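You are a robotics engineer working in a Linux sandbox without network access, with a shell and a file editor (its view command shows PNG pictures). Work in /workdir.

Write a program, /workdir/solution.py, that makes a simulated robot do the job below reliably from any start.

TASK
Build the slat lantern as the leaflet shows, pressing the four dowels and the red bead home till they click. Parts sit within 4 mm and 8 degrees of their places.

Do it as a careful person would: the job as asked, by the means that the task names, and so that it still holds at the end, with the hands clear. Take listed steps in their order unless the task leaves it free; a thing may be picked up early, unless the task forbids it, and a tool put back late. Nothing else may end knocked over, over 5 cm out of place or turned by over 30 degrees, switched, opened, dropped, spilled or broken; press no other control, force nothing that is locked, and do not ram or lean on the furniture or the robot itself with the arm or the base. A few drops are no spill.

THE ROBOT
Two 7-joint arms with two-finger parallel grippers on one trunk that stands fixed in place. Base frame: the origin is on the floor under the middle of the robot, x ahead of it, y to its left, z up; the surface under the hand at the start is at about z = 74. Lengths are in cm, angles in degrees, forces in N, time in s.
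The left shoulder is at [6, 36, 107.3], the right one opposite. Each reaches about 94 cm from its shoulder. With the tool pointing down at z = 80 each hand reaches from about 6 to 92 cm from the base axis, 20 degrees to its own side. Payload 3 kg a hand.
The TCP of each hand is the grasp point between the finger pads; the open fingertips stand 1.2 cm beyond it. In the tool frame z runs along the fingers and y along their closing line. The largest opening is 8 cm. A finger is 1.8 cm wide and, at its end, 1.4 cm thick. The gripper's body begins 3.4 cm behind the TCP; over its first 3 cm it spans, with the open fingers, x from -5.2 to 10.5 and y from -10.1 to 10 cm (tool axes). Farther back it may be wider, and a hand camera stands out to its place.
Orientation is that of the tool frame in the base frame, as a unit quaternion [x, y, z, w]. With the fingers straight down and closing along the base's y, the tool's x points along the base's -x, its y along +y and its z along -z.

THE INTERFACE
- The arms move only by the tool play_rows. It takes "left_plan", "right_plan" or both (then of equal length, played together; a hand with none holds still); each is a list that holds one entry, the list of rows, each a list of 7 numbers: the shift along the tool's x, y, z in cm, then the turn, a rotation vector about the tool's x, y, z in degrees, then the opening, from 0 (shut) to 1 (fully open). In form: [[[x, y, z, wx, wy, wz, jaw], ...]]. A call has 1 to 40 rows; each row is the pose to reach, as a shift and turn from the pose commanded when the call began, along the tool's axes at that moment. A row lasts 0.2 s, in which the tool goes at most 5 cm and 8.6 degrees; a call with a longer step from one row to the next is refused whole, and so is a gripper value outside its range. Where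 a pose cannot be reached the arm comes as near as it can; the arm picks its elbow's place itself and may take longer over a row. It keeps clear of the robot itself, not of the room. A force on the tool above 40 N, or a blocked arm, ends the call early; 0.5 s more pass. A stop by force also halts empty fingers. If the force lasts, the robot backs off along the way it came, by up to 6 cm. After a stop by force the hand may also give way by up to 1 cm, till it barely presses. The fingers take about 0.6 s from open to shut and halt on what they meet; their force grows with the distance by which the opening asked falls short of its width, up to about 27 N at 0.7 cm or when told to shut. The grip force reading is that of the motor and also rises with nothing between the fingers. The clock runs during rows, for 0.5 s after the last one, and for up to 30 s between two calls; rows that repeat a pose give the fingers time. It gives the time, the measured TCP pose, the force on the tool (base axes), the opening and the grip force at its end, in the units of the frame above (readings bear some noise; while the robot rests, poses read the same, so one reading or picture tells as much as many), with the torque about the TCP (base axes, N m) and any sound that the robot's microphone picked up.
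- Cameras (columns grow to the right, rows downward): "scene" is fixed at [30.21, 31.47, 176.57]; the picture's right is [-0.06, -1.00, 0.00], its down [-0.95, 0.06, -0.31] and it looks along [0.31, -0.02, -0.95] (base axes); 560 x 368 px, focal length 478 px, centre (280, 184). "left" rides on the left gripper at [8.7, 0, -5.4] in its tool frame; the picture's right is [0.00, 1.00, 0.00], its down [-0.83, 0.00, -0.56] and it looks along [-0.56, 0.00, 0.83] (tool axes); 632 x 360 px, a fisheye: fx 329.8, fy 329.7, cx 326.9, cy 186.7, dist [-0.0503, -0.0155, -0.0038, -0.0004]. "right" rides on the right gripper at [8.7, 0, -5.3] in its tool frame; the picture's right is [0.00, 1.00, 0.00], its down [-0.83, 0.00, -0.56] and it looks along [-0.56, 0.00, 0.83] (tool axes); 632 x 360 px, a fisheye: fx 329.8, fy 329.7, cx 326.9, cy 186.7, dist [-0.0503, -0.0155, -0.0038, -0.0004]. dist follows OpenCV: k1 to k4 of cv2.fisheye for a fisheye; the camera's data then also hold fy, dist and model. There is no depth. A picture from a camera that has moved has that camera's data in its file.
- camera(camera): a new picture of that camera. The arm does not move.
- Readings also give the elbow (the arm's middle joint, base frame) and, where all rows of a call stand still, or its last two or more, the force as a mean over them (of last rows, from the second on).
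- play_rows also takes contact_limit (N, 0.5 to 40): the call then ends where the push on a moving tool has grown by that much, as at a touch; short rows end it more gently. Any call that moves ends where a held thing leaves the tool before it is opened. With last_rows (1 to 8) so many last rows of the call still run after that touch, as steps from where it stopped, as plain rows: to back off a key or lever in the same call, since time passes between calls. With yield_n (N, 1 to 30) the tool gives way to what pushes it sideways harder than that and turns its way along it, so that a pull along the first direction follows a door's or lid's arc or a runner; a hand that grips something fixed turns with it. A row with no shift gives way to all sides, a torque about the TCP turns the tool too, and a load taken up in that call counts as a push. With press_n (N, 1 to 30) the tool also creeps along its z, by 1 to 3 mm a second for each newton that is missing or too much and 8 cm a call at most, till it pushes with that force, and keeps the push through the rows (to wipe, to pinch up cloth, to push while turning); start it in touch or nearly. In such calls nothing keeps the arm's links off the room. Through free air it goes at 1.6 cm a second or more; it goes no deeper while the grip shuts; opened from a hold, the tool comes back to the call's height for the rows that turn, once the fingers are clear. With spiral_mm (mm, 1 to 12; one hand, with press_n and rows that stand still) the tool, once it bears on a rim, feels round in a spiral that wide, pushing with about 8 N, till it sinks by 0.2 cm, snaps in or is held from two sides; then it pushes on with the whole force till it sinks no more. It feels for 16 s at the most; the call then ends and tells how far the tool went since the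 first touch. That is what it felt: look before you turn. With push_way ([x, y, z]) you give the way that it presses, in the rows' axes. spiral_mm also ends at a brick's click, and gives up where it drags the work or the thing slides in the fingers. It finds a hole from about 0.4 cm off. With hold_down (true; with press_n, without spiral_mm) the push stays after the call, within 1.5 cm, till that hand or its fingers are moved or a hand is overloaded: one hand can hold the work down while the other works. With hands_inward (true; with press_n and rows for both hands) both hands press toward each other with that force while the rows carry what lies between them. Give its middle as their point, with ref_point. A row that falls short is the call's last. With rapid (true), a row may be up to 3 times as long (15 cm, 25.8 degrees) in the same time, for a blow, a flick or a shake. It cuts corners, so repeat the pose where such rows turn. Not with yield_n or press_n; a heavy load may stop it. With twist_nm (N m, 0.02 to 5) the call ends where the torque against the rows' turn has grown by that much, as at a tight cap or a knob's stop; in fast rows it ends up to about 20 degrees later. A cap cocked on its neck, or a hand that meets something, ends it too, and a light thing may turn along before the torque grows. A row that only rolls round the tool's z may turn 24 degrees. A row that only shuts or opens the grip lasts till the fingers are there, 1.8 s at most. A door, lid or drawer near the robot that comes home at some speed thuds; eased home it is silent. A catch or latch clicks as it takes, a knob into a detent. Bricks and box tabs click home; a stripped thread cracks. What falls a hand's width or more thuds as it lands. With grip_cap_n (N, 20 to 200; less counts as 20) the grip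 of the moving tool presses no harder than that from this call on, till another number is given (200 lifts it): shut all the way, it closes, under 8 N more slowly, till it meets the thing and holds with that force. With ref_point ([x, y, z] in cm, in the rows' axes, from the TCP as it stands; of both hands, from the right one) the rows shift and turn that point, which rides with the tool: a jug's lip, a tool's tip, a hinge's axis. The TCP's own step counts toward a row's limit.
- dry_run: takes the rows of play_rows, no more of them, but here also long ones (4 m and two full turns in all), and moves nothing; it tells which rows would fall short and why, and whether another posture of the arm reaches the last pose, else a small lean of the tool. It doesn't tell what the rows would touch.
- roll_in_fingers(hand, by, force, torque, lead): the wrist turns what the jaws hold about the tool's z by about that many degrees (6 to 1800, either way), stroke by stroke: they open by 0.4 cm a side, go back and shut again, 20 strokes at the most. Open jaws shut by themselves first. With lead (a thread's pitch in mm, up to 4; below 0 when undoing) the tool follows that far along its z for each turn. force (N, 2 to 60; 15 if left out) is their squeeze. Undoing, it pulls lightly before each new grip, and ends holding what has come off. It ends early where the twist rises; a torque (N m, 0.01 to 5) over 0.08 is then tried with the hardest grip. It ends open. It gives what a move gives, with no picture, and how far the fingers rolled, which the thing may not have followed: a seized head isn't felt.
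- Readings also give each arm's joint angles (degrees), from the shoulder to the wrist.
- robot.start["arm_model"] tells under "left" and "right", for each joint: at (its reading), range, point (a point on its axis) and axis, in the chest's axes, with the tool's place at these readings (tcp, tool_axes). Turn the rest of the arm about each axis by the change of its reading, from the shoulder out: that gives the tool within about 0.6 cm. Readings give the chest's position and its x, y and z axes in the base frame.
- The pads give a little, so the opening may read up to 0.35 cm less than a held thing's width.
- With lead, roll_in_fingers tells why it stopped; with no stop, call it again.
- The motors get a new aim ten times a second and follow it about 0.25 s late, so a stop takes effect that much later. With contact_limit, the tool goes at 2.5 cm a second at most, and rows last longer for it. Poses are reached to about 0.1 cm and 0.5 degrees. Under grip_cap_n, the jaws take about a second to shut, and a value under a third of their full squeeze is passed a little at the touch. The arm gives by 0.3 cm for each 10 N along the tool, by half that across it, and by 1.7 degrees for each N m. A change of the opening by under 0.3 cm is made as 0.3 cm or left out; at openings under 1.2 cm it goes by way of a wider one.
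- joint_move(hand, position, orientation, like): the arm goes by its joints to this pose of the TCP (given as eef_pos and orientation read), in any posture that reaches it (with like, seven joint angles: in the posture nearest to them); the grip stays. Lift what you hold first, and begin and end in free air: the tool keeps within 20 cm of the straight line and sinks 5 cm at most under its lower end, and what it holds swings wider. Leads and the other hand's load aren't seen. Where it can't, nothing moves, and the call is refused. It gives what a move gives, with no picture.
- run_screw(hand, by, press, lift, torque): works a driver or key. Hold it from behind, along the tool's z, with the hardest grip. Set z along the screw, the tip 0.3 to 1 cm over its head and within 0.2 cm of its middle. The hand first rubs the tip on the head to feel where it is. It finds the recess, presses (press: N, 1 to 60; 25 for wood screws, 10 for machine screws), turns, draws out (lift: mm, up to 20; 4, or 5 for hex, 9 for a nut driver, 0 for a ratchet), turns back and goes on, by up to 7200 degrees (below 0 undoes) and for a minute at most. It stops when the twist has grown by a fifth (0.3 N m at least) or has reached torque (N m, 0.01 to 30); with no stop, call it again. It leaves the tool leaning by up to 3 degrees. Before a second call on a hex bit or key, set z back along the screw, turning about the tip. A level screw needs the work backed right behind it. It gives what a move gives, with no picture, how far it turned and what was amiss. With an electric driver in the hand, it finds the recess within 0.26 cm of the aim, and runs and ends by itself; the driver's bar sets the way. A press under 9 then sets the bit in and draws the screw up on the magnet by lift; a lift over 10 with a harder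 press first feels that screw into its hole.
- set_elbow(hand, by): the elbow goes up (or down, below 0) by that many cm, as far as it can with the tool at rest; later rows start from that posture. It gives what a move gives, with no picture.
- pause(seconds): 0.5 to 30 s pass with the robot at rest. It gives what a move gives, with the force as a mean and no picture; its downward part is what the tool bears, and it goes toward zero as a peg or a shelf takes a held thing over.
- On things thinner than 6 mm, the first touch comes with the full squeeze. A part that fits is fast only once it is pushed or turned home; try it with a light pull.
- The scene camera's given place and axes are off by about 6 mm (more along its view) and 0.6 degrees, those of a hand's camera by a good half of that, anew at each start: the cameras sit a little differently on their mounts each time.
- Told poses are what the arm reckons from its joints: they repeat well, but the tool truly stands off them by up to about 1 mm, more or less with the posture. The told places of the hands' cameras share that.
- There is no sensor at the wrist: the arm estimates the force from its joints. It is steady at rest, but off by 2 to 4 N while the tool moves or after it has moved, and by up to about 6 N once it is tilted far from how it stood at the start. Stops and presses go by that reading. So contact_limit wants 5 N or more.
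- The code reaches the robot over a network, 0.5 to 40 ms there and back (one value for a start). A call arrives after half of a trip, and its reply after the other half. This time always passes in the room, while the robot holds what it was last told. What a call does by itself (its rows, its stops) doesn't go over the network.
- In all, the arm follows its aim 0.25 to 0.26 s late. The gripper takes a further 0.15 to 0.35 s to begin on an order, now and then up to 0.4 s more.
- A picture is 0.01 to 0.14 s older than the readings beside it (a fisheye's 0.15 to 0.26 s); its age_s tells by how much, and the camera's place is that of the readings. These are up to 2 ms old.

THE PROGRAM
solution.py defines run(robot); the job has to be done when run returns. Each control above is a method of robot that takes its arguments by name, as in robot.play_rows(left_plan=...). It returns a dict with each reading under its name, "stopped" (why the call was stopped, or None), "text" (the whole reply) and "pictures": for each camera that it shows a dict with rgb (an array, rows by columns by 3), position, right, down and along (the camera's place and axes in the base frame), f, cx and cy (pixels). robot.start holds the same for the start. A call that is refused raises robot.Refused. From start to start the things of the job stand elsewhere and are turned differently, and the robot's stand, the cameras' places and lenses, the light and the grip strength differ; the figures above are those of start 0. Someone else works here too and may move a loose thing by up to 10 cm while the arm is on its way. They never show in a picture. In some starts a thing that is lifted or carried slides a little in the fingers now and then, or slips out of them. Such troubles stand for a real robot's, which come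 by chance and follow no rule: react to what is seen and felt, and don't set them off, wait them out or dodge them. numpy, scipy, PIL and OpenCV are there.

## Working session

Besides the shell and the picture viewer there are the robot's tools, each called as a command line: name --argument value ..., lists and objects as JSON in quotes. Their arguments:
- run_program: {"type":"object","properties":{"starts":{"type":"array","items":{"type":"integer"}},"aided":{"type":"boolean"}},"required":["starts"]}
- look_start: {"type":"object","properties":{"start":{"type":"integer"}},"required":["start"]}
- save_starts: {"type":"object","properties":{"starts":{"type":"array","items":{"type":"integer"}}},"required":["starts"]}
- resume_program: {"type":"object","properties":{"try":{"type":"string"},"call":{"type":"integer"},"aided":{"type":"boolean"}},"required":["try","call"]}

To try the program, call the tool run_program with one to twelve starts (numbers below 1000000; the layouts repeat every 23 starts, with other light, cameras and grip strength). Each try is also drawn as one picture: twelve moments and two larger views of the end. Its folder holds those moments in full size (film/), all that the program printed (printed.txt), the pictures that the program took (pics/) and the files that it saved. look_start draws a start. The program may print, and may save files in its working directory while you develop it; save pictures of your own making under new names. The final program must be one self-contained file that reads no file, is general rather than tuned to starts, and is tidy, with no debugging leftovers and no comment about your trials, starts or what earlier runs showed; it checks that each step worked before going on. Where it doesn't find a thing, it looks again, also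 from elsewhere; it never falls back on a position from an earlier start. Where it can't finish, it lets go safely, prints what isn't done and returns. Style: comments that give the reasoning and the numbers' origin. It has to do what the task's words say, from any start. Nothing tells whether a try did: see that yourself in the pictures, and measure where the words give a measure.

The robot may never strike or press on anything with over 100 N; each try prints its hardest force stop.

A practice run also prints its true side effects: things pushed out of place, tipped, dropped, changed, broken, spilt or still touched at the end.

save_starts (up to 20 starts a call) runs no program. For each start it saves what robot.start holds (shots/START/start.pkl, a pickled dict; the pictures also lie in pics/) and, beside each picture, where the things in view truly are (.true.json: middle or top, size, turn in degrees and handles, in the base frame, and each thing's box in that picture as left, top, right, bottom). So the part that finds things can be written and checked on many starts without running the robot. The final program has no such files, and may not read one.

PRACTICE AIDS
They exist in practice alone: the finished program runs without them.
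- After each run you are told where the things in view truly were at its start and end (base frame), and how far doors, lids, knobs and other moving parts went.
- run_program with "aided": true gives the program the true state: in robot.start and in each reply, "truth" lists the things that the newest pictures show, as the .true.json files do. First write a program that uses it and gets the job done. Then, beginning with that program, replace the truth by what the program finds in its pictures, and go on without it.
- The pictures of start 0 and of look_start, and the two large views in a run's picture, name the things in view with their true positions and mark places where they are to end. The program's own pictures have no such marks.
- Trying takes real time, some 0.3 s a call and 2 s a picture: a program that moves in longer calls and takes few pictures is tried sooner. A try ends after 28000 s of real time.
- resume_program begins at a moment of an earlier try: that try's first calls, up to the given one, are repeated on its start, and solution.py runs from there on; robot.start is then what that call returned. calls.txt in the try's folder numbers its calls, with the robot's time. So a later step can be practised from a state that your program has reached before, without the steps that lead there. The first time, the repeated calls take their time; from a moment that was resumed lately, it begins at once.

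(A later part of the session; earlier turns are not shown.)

run_program --starts '[151,152,153,154,155,156,157,158,159,160,161,162]'

```text
start 151: the program ran to its end; ended at 950 s after 454 calls; force stops 0; side effects: none; picture: runs/033_start151/film.png
truly, at the start (base frame, cm): lantern base middle [72.4, 16.3, 75.5], turned -18.0 degrees; battery tea light middle [70.4, -0.4, 75.7], turned -95.0 degrees; cut bottle shade middle [61.8, 0.9, 77.3], turned -156.0 degrees; red slat middle [65.5, 42.6, 74.7], turned 165.0 degrees; red slat middle [76.2, 47.8, 74.7], turned 2.0 degrees; orange slat middle [58.0, 20.8, 74.7], turned -120.0 degrees; orange slat middle [75.7, 32.4, 74.7], turned -1.0 degrees; yellow slat middle [59.6, 48.3, 74.7], turned -8.0 degrees; yellow slat middle [75.6, 36.8, 74.7], turned -9.0 degrees; green slat middle [60.8, 37.1, 74.7], turned -9.0 degrees; green slat middle [87.8, 45.2, 74.7], turned 85.0 degrees; blue slat middle [60.7, 32.4, 74.7], turned -3.0 degrees; blue slat middle [73.7, 27.9, 74.7], turned -9.0 degrees; lantern roof middle [66.3, -12.8, 75.8], turned 25.0 degrees; dowel middle [79.5, -0.5, 79.5], turned -180.0 degrees; dowel middle [79.5, -4.5, 79.5], turned -180.0 degrees
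truly, at the end (base frame, cm): lantern base middle [72.3, 16.3, 75.5], turned -18.0 degrees; cut bottle shade middle [72.5, 16.2, 79.7], turned -141.0 degrees; red slat middle [73.7, 20.4, 77.1], turned 162.0 degrees; red slat middle [71.0, 12.2, 77.1], turned -18.0 degrees; orange slat middle [68.2, 17.6, 78.6], turned -108.0 degrees; orange slat middle [76.4, 15.0, 78.6], turned 72.0 degrees; yellow slat middle [71.1, 12.1, 80.1], turned -17.0 degrees; yellow slat middle [73.7, 20.3, 80.1], turned -18.0 degrees; green slat middle [76.5, 14.9, 81.6], turned 73.0 degrees; green slat middle [68.3, 17.5, 81.6], turned 73.0 degrees; blue slat middle [73.8, 20.3, 83.1], turned -18.0 degrees; blue slat middle [71.1, 12.0, 83.1], turned -17.0 degrees; lantern roof middle [72.5, 16.1, 85.7], turned 72.0 degrees; dowel middle [67.0, 13.4, 80.1], turned -173.0 degrees; dowel middle [69.6, 21.6, 80.1], turned -153.0 degrees; dowel middle [75.1, 10.8, 80.1], turned -151.0 degrees
the roof isn't where it was
The lantern is built.

start 152: the program ran to its end; ended at 814 s after 411 calls; force stops 1, the hardest at 92 N; side effects: none; picture: runs/033_start152/film.png
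truly, at the start (base frame, cm): lantern base middle [73.1, 14.3, 75.5], turned -89.0 degrees; battery tea light middle [60.8, 18.0, 75.7], turned -23.0 degrees; cut bottle shade middle [72.6, 1.1, 77.3], turned -127.0 degrees; red slat middle [60.5, 43.0, 74.7], turned 3.0 degrees; red slat middle [73.9, 44.8, 74.7], turned -130.0 degrees; orange slat middle [59.6, 28.5, 74.7], turned 4.0 degrees; orange slat middle [75.1, 32.6, 74.7], turned 12.0 degrees; yellow slat middle [62.5, 47.7, 74.7], turned -10.0 degrees; yellow slat middle [76.0, 37.5, 74.7], turned 0.0 degrees; green slat middle [59.9, 36.4, 74.7], turned 4.0 degrees; green slat middle [83.6, 45.7, 74.7], turned -78.0 degrees; blue slat middle [61.5, 32.5, 74.7], turned 0.0 degrees; blue slat middle [75.7, 25.2, 74.7], turned -3.0 degrees; lantern roof middle [63.7, -13.5, 75.8], turned 89.0 degrees; dowel middle [79.5, -0.5, 79.5], turned -180.0 degrees; dowel middle [79.5, -4.5, 79.5], turned -180.0 degrees
truly, at the end (base frame, cm): lantern base middle [73.0, 14.3, 75.5], turned -89.0 degrees; cut bottle shade middle [72.9, 14.4, 79.7], turned -113.0 degrees; red slat middle [77.2, 14.4, 77.1], turned -89.0 degrees; red slat middle [68.6, 14.2, 77.1], turned 91.0 degrees; orange slat middle [72.9, 18.6, 78.6], turned 1.0 degrees; orange slat middle [73.2, 9.9, 78.6], turned 1.0 degrees; yellow slat middle [68.7, 14.2, 80.1], turned -89.0 degrees; yellow slat middle [77.3, 14.4, 80.1], turned -89.0 degrees; green slat middle [73.1, 10.0, 81.6], turned 1.0 degrees; green slat middle [73.0, 18.6, 81.6], turned -179.0 degrees; blue slat middle [77.4, 14.4, 83.1], turned -89.0 degrees; blue slat middle [68.8, 14.1, 83.1], turned -89.0 degrees; lantern roof middle [73.1, 14.2, 85.7], turned 91.0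 degrees; dowel middle [68.6, 18.5, 80.2], turned -169.0 degrees; dowel middle [68.8, 9.9, 80.1], turned -163.0 degrees; dowel middle [77.2, 18.7, 80.1], turned -149.0 degrees
The lantern is built.

start 153: the program ran to its end; ended at 817 s after 392 calls; force stops 0; side effects: none; picture: runs/033_start153/film.png
truly, at the start (base frame, cm): lantern base middle [74.9, 13.7, 75.5], turned -88.0 degrees; battery tea light middle [79.3, 25.7, 75.7], turned -95.0 degrees; cut bottle shade middle [62.3, 6.2, 77.3], turned 63.0 degrees; red slat middle [64.4, 43.5, 74.7], turned 6.0 degrees; red slat middle [77.4, 48.0, 74.7], turned 5.0 degrees; orange slat middle [64.0, 27.0, 74.7], turned 4.0 degrees; orange slat middle [76.0, 32.5, 74.7], turned 0.0 degrees; yellow slat middle [63.4, 48.0, 74.7], turned 4.0 degrees; yellow slat middle [75.6, 38.5, 74.7], turned -10.0 degrees; green slat middle [59.0, 37.0, 74.7], turned 0.0 degrees; green slat middle [80.8, 42.9, 74.7], turned -180.0 degrees; blue slat middle [60.6, 32.6, 74.7], turned -9.0 degrees; blue slat middle [60.9, 20.6, 74.7], turned 11.0 degrees; lantern roof middle [67.3, -8.7, 75.8], turned -16.0 degrees; dowel middle [79.5, -0.5, 79.5], turned 180.0 degrees; dowel middle [79.5, -4.5, 79.5], turned 180.0 degrees
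truly, at the end (base frame, cm): lantern base middle [74.8, 13.7, 75.5], turned -89.0 degrees; cut bottle shade middle [75.0, 13.7, 79.7], turned 78.0 degrees; red slat middle [79.1, 13.8, 77.1], turned -89.0 degrees; red slat middle [70.5, 13.6, 77.1], turned -89.0 degrees; orange slat middle [74.8, 17.9, 78.6], turned 2.0 degrees; orange slat middle [75.0, 9.3, 78.6], turned 1.0 degrees; yellow slat middle [70.6, 13.5, 80.1], turned -88.0 degrees; yellow slat middle [79.2, 13.8, 80.1], turned -88.0 degrees; green slat middle [75.0, 9.3, 81.6], turned 2.0 degrees; green slat middle [74.8, 17.9, 81.6], turned -178.0 degrees; blue slat middle [79.3, 13.6, 83.1], turned -88.0 degrees; blue slat middle [70.6, 13.5, 83.1], turned -88.0 degrees; lantern roof middle [75.1, 13.5, 85.7], turned 2.0 degrees; dowel middle [70.5, 17.8, 80.2], turned -167.0 degrees; dowel middle [70.7, 9.2, 80.1], turned -162.0 degrees; dowel middle [79.1, 18.1, 80.1], turned -147.0 degrees
The lantern is built.

start 154: the program ran to its end; ended at 816 s after 410 calls; force stops 0; side effects: none; picture: runs/033_start154/film.png
truly, at the start (base frame, cm): lantern base middle [73.8, 16.8, 75.5], turned -80.0 degrees; battery tea light middle [62.4, 3.0, 75.7], turned 158.0 degrees; cut bottle shade middle [71.5, 3.5, 77.3], turned 146.0 degrees; red slat middle [62.0, 42.5, 74.7], turned -4.0 degrees; red slat middle [74.5, 47.1, 74.7], turned -2.0 degrees; orange slat middle [60.4, 21.6, 74.7], turned 79.0 degrees; orange slat middle [75.8, 32.7, 74.7], turned 3.0 degrees; yellow slat middle [60.4, 47.3, 74.7], turned -11.0 degrees; yellow slat middle [75.0, 37.9, 74.7], turned 3.0 degrees; green slat middle [59.7, 37.0, 74.7], turned -9.0 degrees; green slat middle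 [86.5, 42.1, 74.7], turned 178.0 degrees; blue slat middle [62.6, 31.5, 74.7], turned -2.0 degrees; blue slat middle [75.6, 28.2, 74.7], turned -2.0 degrees; lantern roof middle [63.5, -8.3, 75.8], turned 174.0 degrees; dowel middle [79.5, -0.5, 79.5], turned -180.0 degrees; dowel middle [79.5, -4.5, 79.5], turned -180.0 degrees
truly, at the end (base frame, cm): lantern base middle [73.7, 16.9, 75.5], turned -80.0 degrees; cut bottle shade middle [73.6, 16.9, 79.7], turned 152.0 degrees; red slat middle [78.0, 17.6, 77.1], turned -80.0 degrees; red slat middle [69.5, 16.1, 77.1], turned -80.0 degrees; orange slat middle [74.4, 12.6, 78.6], turned -170.0 degrees; orange slat middle [73.0, 21.0, 78.6], turned 10.0 degrees; yellow slat middle [69.5, 16.0, 80.1], turned -80.0 degrees; yellow slat middle [78.0, 17.6, 80.1], turned -80.0 degrees; green slat middle [74.4, 12.6, 81.6], turned 10.0 degrees; green slat middle [72.9, 21.0, 81.6], turned -170.0 degrees; blue slat middle [77.9, 17.6, 83.1], turned -80.0 degrees; blue slat middle [69.6, 16.0, 83.1], turned -80.0 degrees; lantern roof middle [73.9, 16.8, 85.7], turned -170.0 degrees; dowel middle [68.8, 20.3, 80.1], turned -175.0 degrees; dowel middle [70.3, 11.9, 80.1], turned -155.0 degrees; dowel middle [77.2, 21.8, 80.1], turned -140.0 degrees
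The lantern is built.

start 155: the program ran to its end; ended at 863 s after 419 calls; force stops 0; side effects: none; picture: runs/033_start155/film.png
truly, at the start (base frame, cm): lantern base middle [74.2, 15.5, 75.5], turned -86.0 degrees; battery tea light middle [73.7, -0.1, 75.7], turned 68.0 degrees; cut bottle shade middle [59.3, 2.2, 77.3], turned -153.0 degrees; red slat middle [60.3, 41.9, 74.7], turned -169.0 degrees; red slat middle [75.1, 47.7, 74.7], turned 164.0 degrees; orange slat middle [64.1, 28.7, 74.7], turned -4.0 degrees; orange slat middle [60.4, 17.8, 74.7], turned -138.0 degrees; yellow slat middle [61.9, 47.8, 74.7], turned -8.0 degrees; yellow slat middle [74.4, 37.2, 74.7], turned 0.0 degrees; green slat middle [60.3, 37.3, 74.7], turned 2.0 degrees; green slat middle [73.9, 41.8, 74.7], turned 4.0 degrees; blue slat middle [61.9, 32.8, 74.7], turned 4.0 degrees; blue slat middle [76.7, 28.6, 74.7], turned 136.0 degrees; lantern roof middle [68.3, -11.4, 75.8], turned -93.0 degrees; dowel middle [79.5, -0.5, 79.5], turned -180.0 degrees; dowel middle [79.5, -4.5, 79.5], turned -180.0 degrees
truly, at the end (base frame, cm): lantern base middle [74.1, 15.5, 75.5], turned -87.0 degrees; cut bottle shade middle [74.2, 15.5, 79.7], turned -132.0 degrees; red slat middle [78.3, 15.8, 77.1], turned 94.0 degrees; red slat middle [69.8, 15.3, 77.1], turned 94.0 degrees; orange slat middle [74.4, 11.3, 78.6], turned 4.0 degrees; orange slat middle [73.8, 19.8, 78.6], turned -176.0 degrees; yellow slat middle [69.7, 15.2, 80.1], turned -87.0 degrees; yellow slat middle [78.3, 15.8, 80.1], turned -86.0 degrees; green slat middle [74.2, 11.2, 81.6], turned 4.0 degrees; green slat middle [73.8, 19.8, 81.6], turned 4.0 degrees; blue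 slat middle [78.3, 15.7, 83.1], turned -86.0 degrees; blue slat middle [69.7, 15.3, 83.1], turned 93.0 degrees; lantern roof middle [74.1, 15.4, 85.7], turned -86.0 degrees; dowel middle [69.5, 19.5, 80.1], turned -167.0 degrees; dowel middle [70.0, 10.9, 80.1], turned -161.0 degrees; dowel middle [78.1, 20.1, 80.2], turned -147.0 degrees
the fingers met something on their way to the green slat
The lantern is built.

start 156: the program ran to its end; ended at 1152 s after 401 calls; force stops 0; side effects: none; picture: runs/033_start156/film.png
truly, at the start (base frame, cm): lantern base middle [74.5, 15.5, 75.5], turned -90.0 degrees; battery tea light middle [67.5, 3.9, 75.7], turned -137.0 degrees; cut bottle shade middle [60.6, 14.4, 77.3], turned -12.0 degrees; red slat middle [61.6, 43.4, 74.7], turned -2.0 degrees; red slat middle [79.9, 50.1, 74.7], turned 1.0 degrees; orange slat middle [61.5, 27.5, 74.7], turned 0.0 degrees; orange slat middle [76.0, 32.5, 74.7], turned 0.0 degrees; yellow slat middle [62.6, 48.6, 74.7], turned 2.0 degrees; yellow slat middle [76.0, 37.5, 74.7], turned 0.0 degrees; green slat middle [60.9, 37.8, 74.7], turned 170.0 degrees; green slat middle [76.2, 43.6, 74.7], turned 30.0 degrees; blue slat middle [60.7, 20.8, 74.7], turned 180.0 degrees; blue slat middle [75.3, 26.9, 74.7], turned 6.0 degrees; lantern roof middle [64.3, -12.4, 75.8], turned -23.0 degrees; dowel middle [79.5, -0.5, 79.5], turned -180.0 degrees; dowel middle [79.5, -4.5, 79.5], turned -180.0 degrees
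truly, at the end (base frame, cm): lantern base middle [74.4, 15.6, 75.5], turned -90.0 degrees; cut bottle shade middle [74.4, 15.5, 79.7], turned -6.0 degrees; red slat middle [61.6, 43.4, 74.7], turned -2.0 degrees; red slat middle [79.9, 50.1, 74.7], turned 1.0 degrees; orange slat middle [61.5, 27.5, 74.7], turned 0.0 degrees; orange slat middle [76.0, 32.5, 74.7], turned 0.0 degrees; yellow slat middle [62.6, 48.6, 74.7], turned 2.0 degrees; yellow slat middle [76.0, 37.5, 74.7], turned 0.0 degrees; green slat middle [60.9, 37.8, 74.7], turned 170.0 degrees; green slat middle [76.2, 43.6, 74.7], turned 30.0 degrees; blue slat middle [60.7, 20.8, 74.7], turned 180.0 degrees; blue slat middle [60.4, 7.3, 74.7], turned -7.0 degrees; lantern roof middle [64.3, -12.4, 75.8], turned -23.0 degrees; dowel middle [70.2, 11.2, 80.1], turned -171.0 degrees; dowel middle [74.0, 6.6, 74.4], turned 63.0 degrees; dowel middle [78.7, 19.8, 80.1], turned -150.0 degrees
the left hand was stopped on its way (stopped in row 10 (left hand): the held thing left the tool; the commanded pose is now the measured one)
there is no way to get at the dowel
there is no free way for the left hand
the orange slat isn't where it was
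there is no way to get at the dowel
there is no way to get at the dowel
there is no way to get at the dowel
there is no way to get at the dowel
there is no way to get at the dowel
there is no way to get at the dowel
Not done: dowel, red slat, orange slat, yellow slat, green slat, blue slat, roof, bead

start 157: the program ran to its end; ended at 941 s after 453 calls; force stops 0; side effects: none; picture: runs/033_start157/film.png
truly, at the start (base frame, cm): lantern base middle [74.3, 17.5, 75.5], turned 98.0 degrees; battery tea light middle [83.9, -19.4, 75.7], turned -113.0 degrees; cut bottle shade middle [57.1, 4.7, 77.3], turned -90.0 degrees; red slat middle [64.4, 27.3, 74.7], turned 92.0 degrees; red slat middle [74.3, 46.5, 74.7], turned -172.0 degrees; orange slat middle [57.1, 19.4, 74.7], turned -112.0 degrees; orange slat middle [73.7, 32.3, 74.7], turned 1.0 degrees; yellow slat middle [60.5, 48.0, 74.7], turned -9.0 degrees; yellow slat middle [75.7, 37.2, 74.7], turned 4.0 degrees; green slat middle [62.3, 38.1, 74.7], turned -15.0 degrees; green slat middle [77.2, 42.1, 74.7], turned -4.0 degrees; blue slat middle [64.1, 5.8, 74.7], turned 90.0 degrees; blue slat middle [74.1, 28.0, 74.7], turned 7.0 degrees; lantern roof middle [65.2, -12.6, 75.8], turned 82.0 degrees; dowel middle [79.5, -0.5, 79.5], turned 180.0 degrees; dowel middle [79.5, -4.5, 79.5], turned 180.0 degrees
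truly, at the end (base frame, cm): lantern base middle [74.2, 17.5, 75.5], turned 98.0 degrees; cut bottle shade middle [74.2, 17.5, 79.7], turned -81.0 degrees; red slat middle [78.4, 18.2, 77.1], turned 98.0 degrees; red slat middle [69.9, 17.0, 77.1], turned 98.0 degrees; orange slat middle [73.5, 21.9, 78.6], turned -172.0 degrees; orange slat middle [74.8, 13.3, 78.6], turned 8.0 degrees; yellow slat middle [69.9, 17.0, 80.1], turned -82.0 degrees; yellow slat middle [78.4, 18.2, 80.1], turned -82.0 degrees; green slat middle [73.6, 21.7, 81.6], turned 8.0 degrees; green slat middle [74.8, 13.3, 81.6], turned 8.0 degrees; blue slat middle [69.9, 16.9, 83.1], turned 98.0 degrees; blue slat middle [78.4, 18.1, 83.1], turned -82.0 degrees; lantern roof middle [74.3, 17.5, 85.7], turned 98.0 degrees; dowel middle [69.3, 21.2, 80.1], turned -163.0 degrees; dowel middle [70.5, 12.7, 80.1], turned -156.0 degrees; dowel middle [77.8, 22.4, 80.2], turned -139.0 degrees
The lantern is built.

start 158: the program ran to its end; ended at 865 s after 424 calls; force stops 0; side effects: none; picture: runs/033_start158/film.png
truly, at the start (base frame, cm): lantern base middle [74.1, 21.1, 75.5], turned -86.0 degrees; battery tea light middle [57.6, 15.9, 75.7], turned 157.0 degrees; cut bottle shade middle [60.7, 6.2, 77.3], turned 124.0 degrees; red slat middle [59.5, 47.1, 74.7], turned 8.0 degrees; red slat middle [74.6, 51.7, 74.7], turned 5.0 degrees; orange slat middle [61.3, 33.5, 74.7], turned -7.0 degrees; orange slat middle [73.8, 9.8, 74.7], turned 177.0 degrees; yellow slat middle [61.0, 53.1, 74.7], turned -9.0 degrees; yellow slat middle [60.3, 24.7, 74.7], turned -142.0 degrees; green slat middle [67.6, 41.5, 74.7], turned -5.0 degrees; green slat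 middle [73.9, 45.9, 74.7], turned 5.0 degrees; blue slat middle [61.5, 37.5, 74.7], turned 0.0 degrees; blue slat middle [74.4, 33.1, 74.7], turned -2.0 degrees; lantern roof middle [61.3, -7.7, 75.8], turned 36.0 degrees; dowel middle [79.5, 4.5, 79.5], turned -180.0 degrees; dowel middle [79.5, 0.5, 79.5], turned -180.0 degrees
truly, at the end (base frame, cm): lantern base middle [74.1, 21.1, 75.5], turned -86.0 degrees; cut bottle shade middle [74.1, 21.1, 79.7], turned 143.0 degrees; red slat middle [78.3, 21.3, 77.1], turned -85.0 degrees; red slat middle [69.7, 20.8, 77.1], turned -86.0 degrees; orange slat middle [73.7, 25.3, 78.6], turned 4.0 degrees; orange slat middle [74.3, 16.8, 78.6], turned -176.0 degrees; yellow slat middle [69.7, 20.8, 80.1], turned -86.0 degrees; yellow slat middle [78.3, 21.4, 80.1], turned 94.0 degrees; green slat middle [73.7, 25.3, 81.6], turned 4.0 degrees; green slat middle [74.3, 16.8, 81.6], turned 4.0 degrees; blue slat middle [78.4, 21.4, 83.1], turned -86.0 degrees; blue slat middle [69.7, 20.8, 83.1], turned -86.0 degrees; lantern roof middle [74.1, 21.0, 85.7], turned 94.0 degrees; dowel middle [69.5, 25.1, 80.1], turned -171.0 degrees; dowel middle [70.1, 16.5, 80.1], turned -176.0 degrees; dowel middle [78.0, 25.6, 80.1], turned -146.0 degrees
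The lantern is built.

start 159: the program ran to its end; ended at 1068 s after 481 calls; force stops 0; side effects: none; picture: runs/033_start159/film.png
truly, at the start (base frame, cm): lantern base middle [73.0, 15.8, 75.5], turned -86.0 degrees; battery tea light middle [61.4, 15.1, 75.7], turned -69.0 degrees; cut bottle shade middle [65.4, -0.7, 77.3], turned -14.0 degrees; red slat middle [60.2, 42.3, 74.7], turned 1.0 degrees; red slat middle [83.7, 48.4, 74.7], turned -8.0 degrees; orange slat middle [58.0, 23.3, 74.7], turned 21.0 degrees; orange slat middle [75.9, 32.4, 74.7], turned 3.0 degrees; yellow slat middle [67.3, 47.7, 74.7], turned -9.0 degrees; yellow slat middle [74.9, 36.9, 74.7], turned -4.0 degrees; green slat middle [62.0, 38.0, 74.7], turned -2.0 degrees; green slat middle [87.8, 42.9, 74.7], turned -5.0 degrees; blue slat middle [60.7, 32.4, 74.7], turned -3.0 degrees; blue slat middle [76.2, 27.0, 74.7], turned -6.0 degrees; lantern roof middle [88.8, -13.6, 75.8], turned 94.0 degrees; dowel middle [79.5, -0.5, 79.5], turned 180.0 degrees; dowel middle [79.5, -4.5, 79.5], turned 180.0 degrees
truly, at the end (base frame, cm): lantern base middle [72.9, 15.8, 75.5], turned -86.0 degrees; cut bottle shade middle [73.1, 15.8, 79.7], turned 7.0 degrees; red slat middle [77.2, 16.1, 77.1], turned -86.0 degrees; red slat middle [68.6, 15.6, 77.1], turned -86.0 degrees; orange slat middle [72.7, 20.1, 78.6], turned 3.0 degrees; orange slat middle [73.3, 11.5, 78.6], turned 4.0 degrees; yellow slat middle [68.7, 15.5, 80.1], turned -86.0 degrees; yellow slat middle [77.3, 16.1, 80.1], turned -86.0 degrees; green slat middle [73.3, 11.5, 81.6], turned 4.0 degrees; green slat middle [72.7, 20.1, 81.6], turned 4.0 degrees; blue slat middle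 [77.5, 16.1, 83.1], turned -86.0 degrees; blue slat middle [68.8, 15.6, 83.1], turned -86.0 degrees; lantern roof middle [73.3, 15.8, 85.7], turned 94.0 degrees; dowel middle [68.5, 19.9, 80.1], turned -166.0 degrees; dowel middle [69.1, 11.3, 80.1], turned -160.0 degrees; dowel middle [77.1, 20.4, 80.1], turned -145.0 degrees
the red slat has slipped out of the fingers
the left hand was stopped on its way (stopped in row 4 (left hand): the held thing left the tool; the commanded pose is now the measured one)
The lantern is built.

start 160: the program ran to its end; ended at 885 s after 434 calls; force stops 0; side effects: none; picture: runs/033_start160/film.png
truly, at the start (base frame, cm): lantern base middle [74.1, 22.0, 75.5], turned -89.0 degrees; battery tea light middle [73.6, -7.6, 75.7], turned 110.0 degrees; cut bottle shade middle [73.7, 8.7, 77.3], turned 90.0 degrees; red slat middle [61.5, 52.3, 74.7], turned 177.0 degrees; red slat middle [62.6, 47.0, 74.7], turned 8.0 degrees; orange slat middle [62.8, 34.3, 74.7], turned 12.0 degrees; orange slat middle [90.4, 54.1, 74.7], turned -158.0 degrees; yellow slat middle [70.0, 58.8, 74.7], turned 159.0 degrees; yellow slat middle [75.4, 46.3, 74.7], turned -16.0 degrees; green slat middle [58.9, 17.1, 74.7], turned 18.0 degrees; green slat middle [76.3, 53.1, 74.7], turned 1.0 degrees; blue slat middle [62.6, 41.2, 74.7], turned 3.0 degrees; blue slat middle [76.0, 37.7, 74.7], turned -1.0 degrees; lantern roof middle [60.7, 4.1, 75.8], turned -64.0 degrees; dowel middle [79.5, 9.5, 79.5], turned 180.0 degrees; dowel middle [79.5, 5.5, 79.5], turned 180.0 degrees
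truly, at the end (base frame, cm): lantern base middle [73.9, 22.0, 75.5], turned -89.0 degrees; cut bottle shade middle [73.9, 22.0, 79.7], turned 97.0 degrees; red slat middle [69.5, 21.9, 77.1], turned 91.0 degrees; red slat middle [78.2, 22.0, 77.1], turned -90.0 degrees; orange slat middle [73.9, 17.7, 78.6], turned 0.0 degrees; orange slat middle [73.9, 26.3, 78.6], turned -180.0 degrees; yellow slat middle [69.6, 22.0, 80.1], turned 90.0 degrees; yellow slat middle [78.2, 22.0, 80.1], turned -90.0 degrees; green slat middle [73.9, 26.3, 81.6], turned 0.0 degrees; green slat middle [73.9, 17.7, 81.6], turned 0.0 degrees; blue slat middle [78.2, 22.0, 83.1], turned -90.0 degrees; blue slat middle [69.6, 22.0, 83.1], turned -89.0 degrees; lantern roof middle [73.9, 22.0, 85.7], turned -90.0 degrees; dowel middle [69.5, 26.2, 80.1], turned -179.0 degrees; dowel middle [69.6, 17.6, 80.1], turned -175.0 degrees; dowel middle [78.2, 26.3, 80.1], turned -179.0 degrees
The lantern is built.

start 161: the program ran to its end; ended at 1022 s after 485 calls; force stops 0; side effects: none; picture: runs/033_start161/film.png
truly, at the start (base frame, cm): lantern base middle [73.5, 26.0, 75.5], turned -90.0 degrees; battery tea light middle [88.0, -1.6, 75.7], turned -119.0 degrees; cut bottle shade middle [63.9, 11.6, 77.3], turned -73.0 degrees; red slat middle [60.8, 49.5, 74.7], turned 13.0 degrees; red slat middle [76.1, 58.6, 74.7], turned 0.0 degrees; orange slat middle [74.1, 37.6, 74.7], turned -176.0 degrees; orange slat middle [74.2, 42.0, 74.7], turned 4.0 degrees; yellow slat middle [62.1, 58.1, 74.7], turned 9.0 degrees; yellow slat middle [73.7, 47.7, 74.7], turned 0.0 degrees; green slat middle [55.4, 30.2, 74.7], turned -97.0 degrees; green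 slat middle [85.3, 51.8, 74.7], turned -8.0 degrees; blue slat middle [61.8, 39.6, 74.7], turned 79.0 degrees; blue slat middle [55.2, 13.7, 74.7], turned 97.0 degrees; lantern roof middle [66.8, -2.6, 75.8], turned -39.0 degrees; dowel middle [79.5, 9.5, 79.5], turned 180.0 degrees; dowel middle [79.5, 5.5, 79.5], turned 180.0 degrees
truly, at the end (base frame, cm): lantern base middle [73.4, 26.0, 75.5], turned -90.0 degrees; cut bottle shade middle [73.4, 26.1, 79.7], turned -65.0 degrees; red slat middle [77.7, 26.0, 77.1], turned -90.0 degrees; red slat middle [69.2, 26.1, 77.1], turned -90.0 degrees; orange slat middle [73.5, 21.8, 78.6], turned 180.0 degrees; orange slat middle [73.4, 30.3, 78.6], turned 0.0 degrees; yellow slat middle [69.2, 26.1, 80.1], turned -90.0 degrees; yellow slat middle [77.8, 26.1, 80.1], turned -90.0 degrees; green slat middle [73.6, 30.4, 81.6], turned 180.0 degrees; green slat middle [73.5, 21.8, 81.6], turned 0.0 degrees; blue slat middle [69.3, 26.1, 83.1], turned -90.0 degrees; blue slat middle [77.7, 26.1, 83.1], turned 90.0 degrees; lantern roof middle [73.6, 25.9, 85.7], turned 0.0 degrees; dowel middle [77.8, 21.7, 80.2], turned -179.0 degrees; dowel middle [77.8, 30.3, 80.1], turned -172.0 degrees; dowel middle [69.2, 21.8, 80.1], turned -150.0 degrees
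The lantern is built.

start 162: the program ran to its end; ended at 875 s after 431 calls; force stops 0; side effects: none; picture: runs/033_start162/film.png
truly, at the start (base frame, cm): lantern base middle [74.5, 15.6, 75.5], turned -86.0 degrees; battery tea light middle [60.1, 4.6, 75.7], turned 14.0 degrees; cut bottle shade middle [68.5, 2.6, 77.3], turned -168.0 degrees; red slat middle [59.2, 12.4, 74.7], turned 7.0 degrees; red slat middle [79.1, 49.0, 74.7], turned 0.0 degrees; orange slat middle [61.5, 28.1, 74.7], turned 1.0 degrees; orange slat middle [74.5, 31.3, 74.7], turned 2.0 degrees; yellow slat middle [64.4, 47.0, 74.7], turned 8.0 degrees; yellow slat middle [74.8, 38.9, 74.7], turned 0.0 degrees; green slat middle [61.8, 37.5, 74.7], turned 5.0 degrees; green slat middle [78.7, 44.9, 74.7], turned -2.0 degrees; blue slat middle [61.1, 33.0, 74.7], turned 2.0 degrees; blue slat middle [75.1, 26.3, 74.7], turned -4.0 degrees; lantern roof middle [62.5, -12.8, 75.8], turned -60.0 degrees; dowel middle [79.5, -0.5, 79.5], turned -180.0 degrees; dowel middle [79.5, -4.5, 79.5], turned -180.0 degrees
truly, at the end (base frame, cm): lantern base middle [74.4, 15.7, 75.5], turned -87.0 degrees; cut bottle shade middle [74.5, 15.7, 79.7], turned -152.0 degrees; red slat middle [78.6, 15.9, 77.1], turned -87.0 degrees; red slat middle [70.0, 15.5, 77.1], turned -87.0 degrees; orange slat middle [74.6, 11.4, 78.6], turned 4.0 degrees; orange slat middle [74.1, 20.0, 78.6], turned 3.0 degrees; yellow slat middle [70.1, 15.4, 80.1], turned -86.0 degrees; yellow slat middle [78.7, 16.0, 80.1], turned -87.0 degrees; green slat middle [74.7, 11.4, 81.6], turned 3.0 degrees; green slat middle [74.2, 20.0, 81.6], turned 4.0 degrees; blue slat middle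 [70.2, 15.4, 83.1], turned -86.0 degrees; blue slat middle [78.6, 16.0, 83.1], turned -87.0 degrees; lantern roof middle [74.5, 15.6, 85.7], turned 3.0 degrees; dowel middle [69.8, 19.7, 80.1], turned -167.0 degrees; dowel middle [70.4, 11.1, 80.2], turned -161.0 degrees; dowel middle [78.4, 20.2, 80.2], turned -146.0 degrees
The lantern is built.
```

```bash
cd /workdir; grep -n "passed its limit" runs/033_start152/trace.txt | head; grep -n -i "92" runs/033_start152/replies.txt | grep -i "force" | head -5; wc -l dev/parts/*.py
```

```text
186:right_mean force: [3.42, -2.03, 2.92]
3041:right_mean force: [3.27, 1.49, -0.92]
4750:left_mean force: [-0.89, 0.92, -1.87]
5247:left_mean force: [-0.05, -0.92, -0.65]
5571:right_mean force: [2.92, -0.51, -0.01]
   147 dev/parts/10_head.py
   281 dev/parts/20_shapes.py
   260 dev/parts/30_vision.py
   239 dev/parts/40_arms.py
   329 dev/parts/50_finding.py
   395 dev/parts/60_bench.py
   210 dev/parts/70_grips.py
   293 dev/parts/75_plan.py
   161 dev/parts/80_hands.py
   220 dev/parts/85_seating.py
   146 dev/parts/90_job.py
  2681 total
```

```bash
cd /workdir; cat dev/parts/85_seating.py
```

```text
# ---------------------------------------------------------------------------------------------
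# Putting parts on the lantern
# ---------------------------------------------------------------------------------------------
# Where a part doesn't go in as aimed, it is tried again a little to each side.
FEELS = [(0, 0, 0), (0, 0, 0), (0.2, 0, 0), (-0.2, 0, 0), (0, 0.2, 0), (0, -0.2, 0)]
GIVE, HARDEST = 0.06, 37.0  # far out, the arm gives by this much for each N; it stops by itself at 40 N


class Fitter(Handler):
    """Lines parts up with the lantern, lowers them into their places and presses them home."""

    def face(self, arm, target, bearings):
        """Puts a hand where it sees a point from the side, along one of the bearings; tells if it could."""
        for bearing, far, high in itertools.product(bearings, (24, 29, 19), (9.5, 14)):
            spot = tool(target + UP * high - far * turn("z", bearing)[:, 0], bearing, 14)
            if self.route(arm, spot):
                if not arm.load:
                    arm.set_fingers(8)
                self.travel(arm, spot)
                return True
        return False

    def post_witness(self, arm):
        """Has the other hand look along the closing line, to see the lean that the hand's own camera can't."""
        witness, bearing = self.other(arm), heading(arm.pose.rot[:, 1])
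        bearing += 180 * (np.sin(np.radians(bearing)) * witness.sign > 0)
        return self.face(witness, arm.carried().middle, bearing + np.array([0, -20, 20, -35, 35]))

    def see_lantern(self, arm, witnessed):
        """Finds the lantern in the hand's view and the witness's; gives these views.

        The witness's view is tied to the lantern, so that the errors of both cameras drop out.
        """
        views = [self.look(arm), self.look(self.other(arm)).detach()] if witnessed else [self.look(arm)]
        base, before = self.base, self.base.pose
        score = fit(base, views, (0.3, 0.3, 0, 0, 0, 2), self.scene(), (0.6, 0.3, 0.2), self.riders(base),
                    [view.camera for view in views[1:]])
        trace("lantern", score, base.pose.pos - before.pos, wrap(base.pose.yaw - before.yaw), views[-1].camera.mount if witnessed else "")  # DEV
        if score < enough(base):
            snap("nobase", views, [self.base, *self.on(self.base)])  # DEV
            base.pose = before
            raise Trouble("the base isn't where it was")
        for roof in self.roofs():  # it has play, and shifts as the bead is put on
            self.sits_right(roof, views)
        return views

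    def roofs(self):
        return [t for t in self.seated if t.kind == "roof"]

    def see_both(self, arm, witnessed):
        """Finds the lantern and the load. Both are seen in one picture, and so alike in error."""
        views = self.see_lantern(arm, witnessed)
        if not self.see_load(arm, views):
            raise Trouble(f"the {arm.load.name} isn't seen as it should sit in the fingers")
        snap("aim " + arm.load.name, views, [arm.carried(), self.base, *self.on(self.base)])  # DEV

    def as_built(self, thing, place):
        """A place, shifted and turned to suit what the part goes on: the dowels' tops, or the roof's pin."""
        if thing.kind == "bead":
            return Pose(self.roofs()[0].place.outward([0, 0, KNOB_TOP]), place.rot)
        if thing.kind not in ("slat", "roof"):
            return place
        tops = place.inward([t.place.outward(UP * DOWEL_LONG) for t in self.on(self.base) if t.kind == "dowel"])
        tops = tops[np.abs(tops[:, 1]) < thing.high[1]] * [1, 1, 0]
        holes = np.round(tops / HOLE) * HOLE
        return place @ Pose(tops.mean(0), turn("z", np.degrees(cross(holes, tops)[:, 2].sum() / (holes ** 2).sum())))

    def over(self, arm, place, height):
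        """The tool's pose that holds the load over a place on the base, with its foot at a height."""
        lined_up = self.base.pose @ self.as_built(arm.load, place)
        return lined_up.lifted(height - place.pos[2]) @ arm.load.pose.inverse()

    def aim(self, arm, place, witnessed):
        """Lines the load up just over its place."""
        for _ in range(4):
            self.see_both(arm, witnessed)
            goal = self.over(arm, place, aim_height(arm.load.name))
            trace("aim", goal.pos - arm.pose.pos, to_vector(goal.rot @ arm.pose.rot.T), arm.joints)  # DEV
            if arm.pose.close_to(goal):
                return
            self.travel(arm, goal)
        raise Trouble(f"the {arm.load.name} can't be lined up")

    @staticmethod
    def press(arm, end, beyond=0.5):
        """Presses straight down toward the tool's pose end, or a little beyond, till it clicks; then eases off.

        A part stays as it stands at the click, and the arm gives sideways under the load. So it goes
        by short steps, each of which also takes the tool back onto the line.
        """
        asked, deepest = arm.pose, end.pos[2] - beyond
        while not arm.clicked and arm.force[2] < HARDEST - 2 and min(arm.pose.pos[2], asked.pos[2] + 3) > deepest:
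            step = Pose([*end.pos[:2], arm.pose.pos[2] - min(0.25, GIVE * (HARDEST - arm.force[2]))], end.rot)
            asked = asked @ arm.pose.inverse() @ step
            stopped = arm.play([step] * 2)
            trace("press", stopped, arm.clicked, arm.pose.pos - end.pos, to_vector(arm.pose.rot @ end.rot.T), arm.force, arm.width)  # DEV
            if stopped:
                return
        arm.play([arm.pose @ asked.inverse() @ arm.pose] * 2)
        trace("eased", arm.pose.pos - end.pos, arm.force)  # DEV

    def insert(self, arm, place, feel, witnessed):
        """Lowers the load into its place, aiming off by feel; tells whether it went in."""
        kind, (engage, release) = arm.load.kind, entry(arm.load.name)

        def at(height):
            return self.over(arm, place, height).shifted(feel)

        def short():
            return arm.pose.pos[2] - at(release).pos[2]

        arm.clicked = False
        arm.move(at(engage + 0.6), pace=0.5, contact_limit=TOUCH)
        self.lower(arm, at(release if kind == "slat" else release - 0.3))
        self.check_grip(arm)
        # These have as little as 0.1 cm of play and may come to bear on a rim; then they feel round.
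        perched = {"light": 0.2, "shade": 0.2, "bead": 0.8}.get(kind, np.inf)
        if perched < short() < engage - release + 0.5:
            arm.play([arm.pose] * 8, press_n=10, spiral_mm=4, push_way=(-arm.pose.rot[2]).tolist())
            trace("spiral", short(), arm.pose.pos - at(release).pos, arm.force, arm.clicked)  # DEV
        if kind in ("light", "shade"):
            return short() < 0.3
        if kind == "bead":
            if short() > perched:
                return False
            # It is pressed over the base's middle, which centres the roof as well. Should it slide in
            # the fingers, their tips must not come down on the knob.
            middle = self.base.pose @ place @ arm.load.pose.inverse()
            self.press(arm, at_height(arm, middle, at(release).pos[2]), 0.15)
            return True
        if kind == "dowel":
            if short() > engage - release - 0.1:
                return False
            self.press(arm, self.over(arm, place, release))
            if arm.clicked:
                return True
        elif short() > 0.45:
            return False
        # The part may have given way in the fingers instead, so a picture has to confirm it.
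        self.see_both(arm, witnessed)
        foot = place.inverse() @ self.base.pose.inverse() @ arm.carried().pose
        trace("in", foot, foot.tilt)  # DEV
        deepest = engage - 0.3 if kind == "dowel" else release + 0.6
        return norm(foot.pos[:2]) < 0.7 and place.pos[2] + foot.pos[2] < deepest

    def seat(self, arm):
        """Puts the load in its place on the lantern, and sees that it sits there."""
        name, kind = arm.load.name, arm.load.kind
        place = self.best_place(arm, arm.load) or self.best_place(arm, arm.load, room=0.1)
        if place is None:
            raise Trouble(f"the {name} can't be put in as it is held")
        self.travel(arm, self.over(arm, place, aim_height(name)), [self.over(arm, place, entry(name)[1])])
        witnessed = kind == "dowel" and self.post_witness(arm)
        for feel in FEELS:
            self.aim(arm, place, witnessed)
            start = arm.pose
            if self.insert(arm, place, feel, witnessed):
                break
            arm.move(start, pace=1, settle=2)
        else:
            raise Trouble(f"the {name} doesn't go in")
        part = Seated(name, self.base, place)
        part.home = arm.clicked or kind not in PRESSED
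        self.seated.append(part)
        self.let_go(arm)
        self.check_seat(arm, part, witnessed)

    def sits_right(self, part, views):
        """Whether a part is seen in its place; notes how it sits there.

        Parts have about 0.15 cm of play. A dowel may lean, and a push fit may stand proud.
        """
        twin, others = Thing(part.name, part.pose), [t for t in self.scene() if t is not part]
        rise = 0 if part.home else 0.8
        freedom = {"dowel": (0.1, 0.1, rise, 1.5, 1.5, 0), "bead": (0.1, 0.1, rise, 0, 0, 0),
                   "slat": (0.15, 0.15, 0.15, 0, 0, 1), "roof": (0.15, 0.15, 0.15, 0.5, 0.5, 1)}
        score = fit(twin, views, freedom.get(part.kind, (0.1, 0.1, 0, 0, 0, 0)), others, (0.5, 0.3, 0.2))
        off = twin.middle - part.middle
        trace("sits", part.name, score, off, self.base.pose.inverse() @ twin.pose, "top", self.base.pose.inward(twin.pose.outward(UP * twin.high[2])))  # DEV
        snap("sits " + part.name, views, [twin])  # DEV
        if score < enough(part) or norm(off[:2]) > 0.4 or abs(off[2]) > 0.3 + rise:
            return False
        if part.kind in freedom:
            part.pose = twin.pose
        return True

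    def check_seat(self, arm, part, witnessed):
        """Looks at a part that has been let go: from above and, in doubt, from the side."""
        if self.sits_right(part, self.see_lantern(arm, witnessed)) or part.kind in PRESSED and part.home:
            return
        if self.face(arm, part.middle, heading(part.middle - arm.shoulder) + np.array([0, -20, 20])):
            if self.sits_right(part, self.see_lantern(arm, False)):
                return
        self.seated.remove(part)
        raise Trouble(f"the {part.name} isn't seen in its place")

    def press_home(self, part):
        """Presses a dowel or the bead on its top with the shut fingertips, till it clicks."""
        arm = self.left
        place = self.as_built(part, min(places(part.name, []), key=lambda p: norm(p.pos - part.place.pos)))
        top, home = (pose.outward([0, 0, part.high[2] + TIP]) for pose in (part.pose, self.base.pose @ place))
        space, bearing = self.space(arm, without=[part]), heading(top - arm.shoulder)
        yaws = [yaw for yaw in sorted(range(0, 360, 15), key=lambda yaw: abs(wrap(yaw - bearing)))
                if arm.reaches(tool(top, yaw)) and not in_way(arm, space, tool(home, yaw), 0.0)]
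        if not yaws:
            raise Trouble(f"the top of the {part.name} can't be reached")
        arm.set_fingers(0)
        own = self.base.pose.inverse() @ tool(home, yaws[0])
        self.reach_for(arm, part, tool([*top[:2], home[2] + DOWEL_SUNK + 0.6], yaws[0]))
        arm.clicked = False
        self.lower(arm, arm.pose.lifted(-DOWEL_SUNK - 1))
        self.press(arm, self.base.pose @ own)
        # One that bears the hardest push at its full depth has clicked unheard.
        part.home = arm.clicked or abs(arm.pose.pos[2] - home[2]) < 0.15
        self.draw_back(arm)
        if not part.home:
            raise Trouble(f"the {part.name} doesn't click")
        part.place = place
        arm.set_fingers(4)
        self.check_seat(arm, part, False)
```

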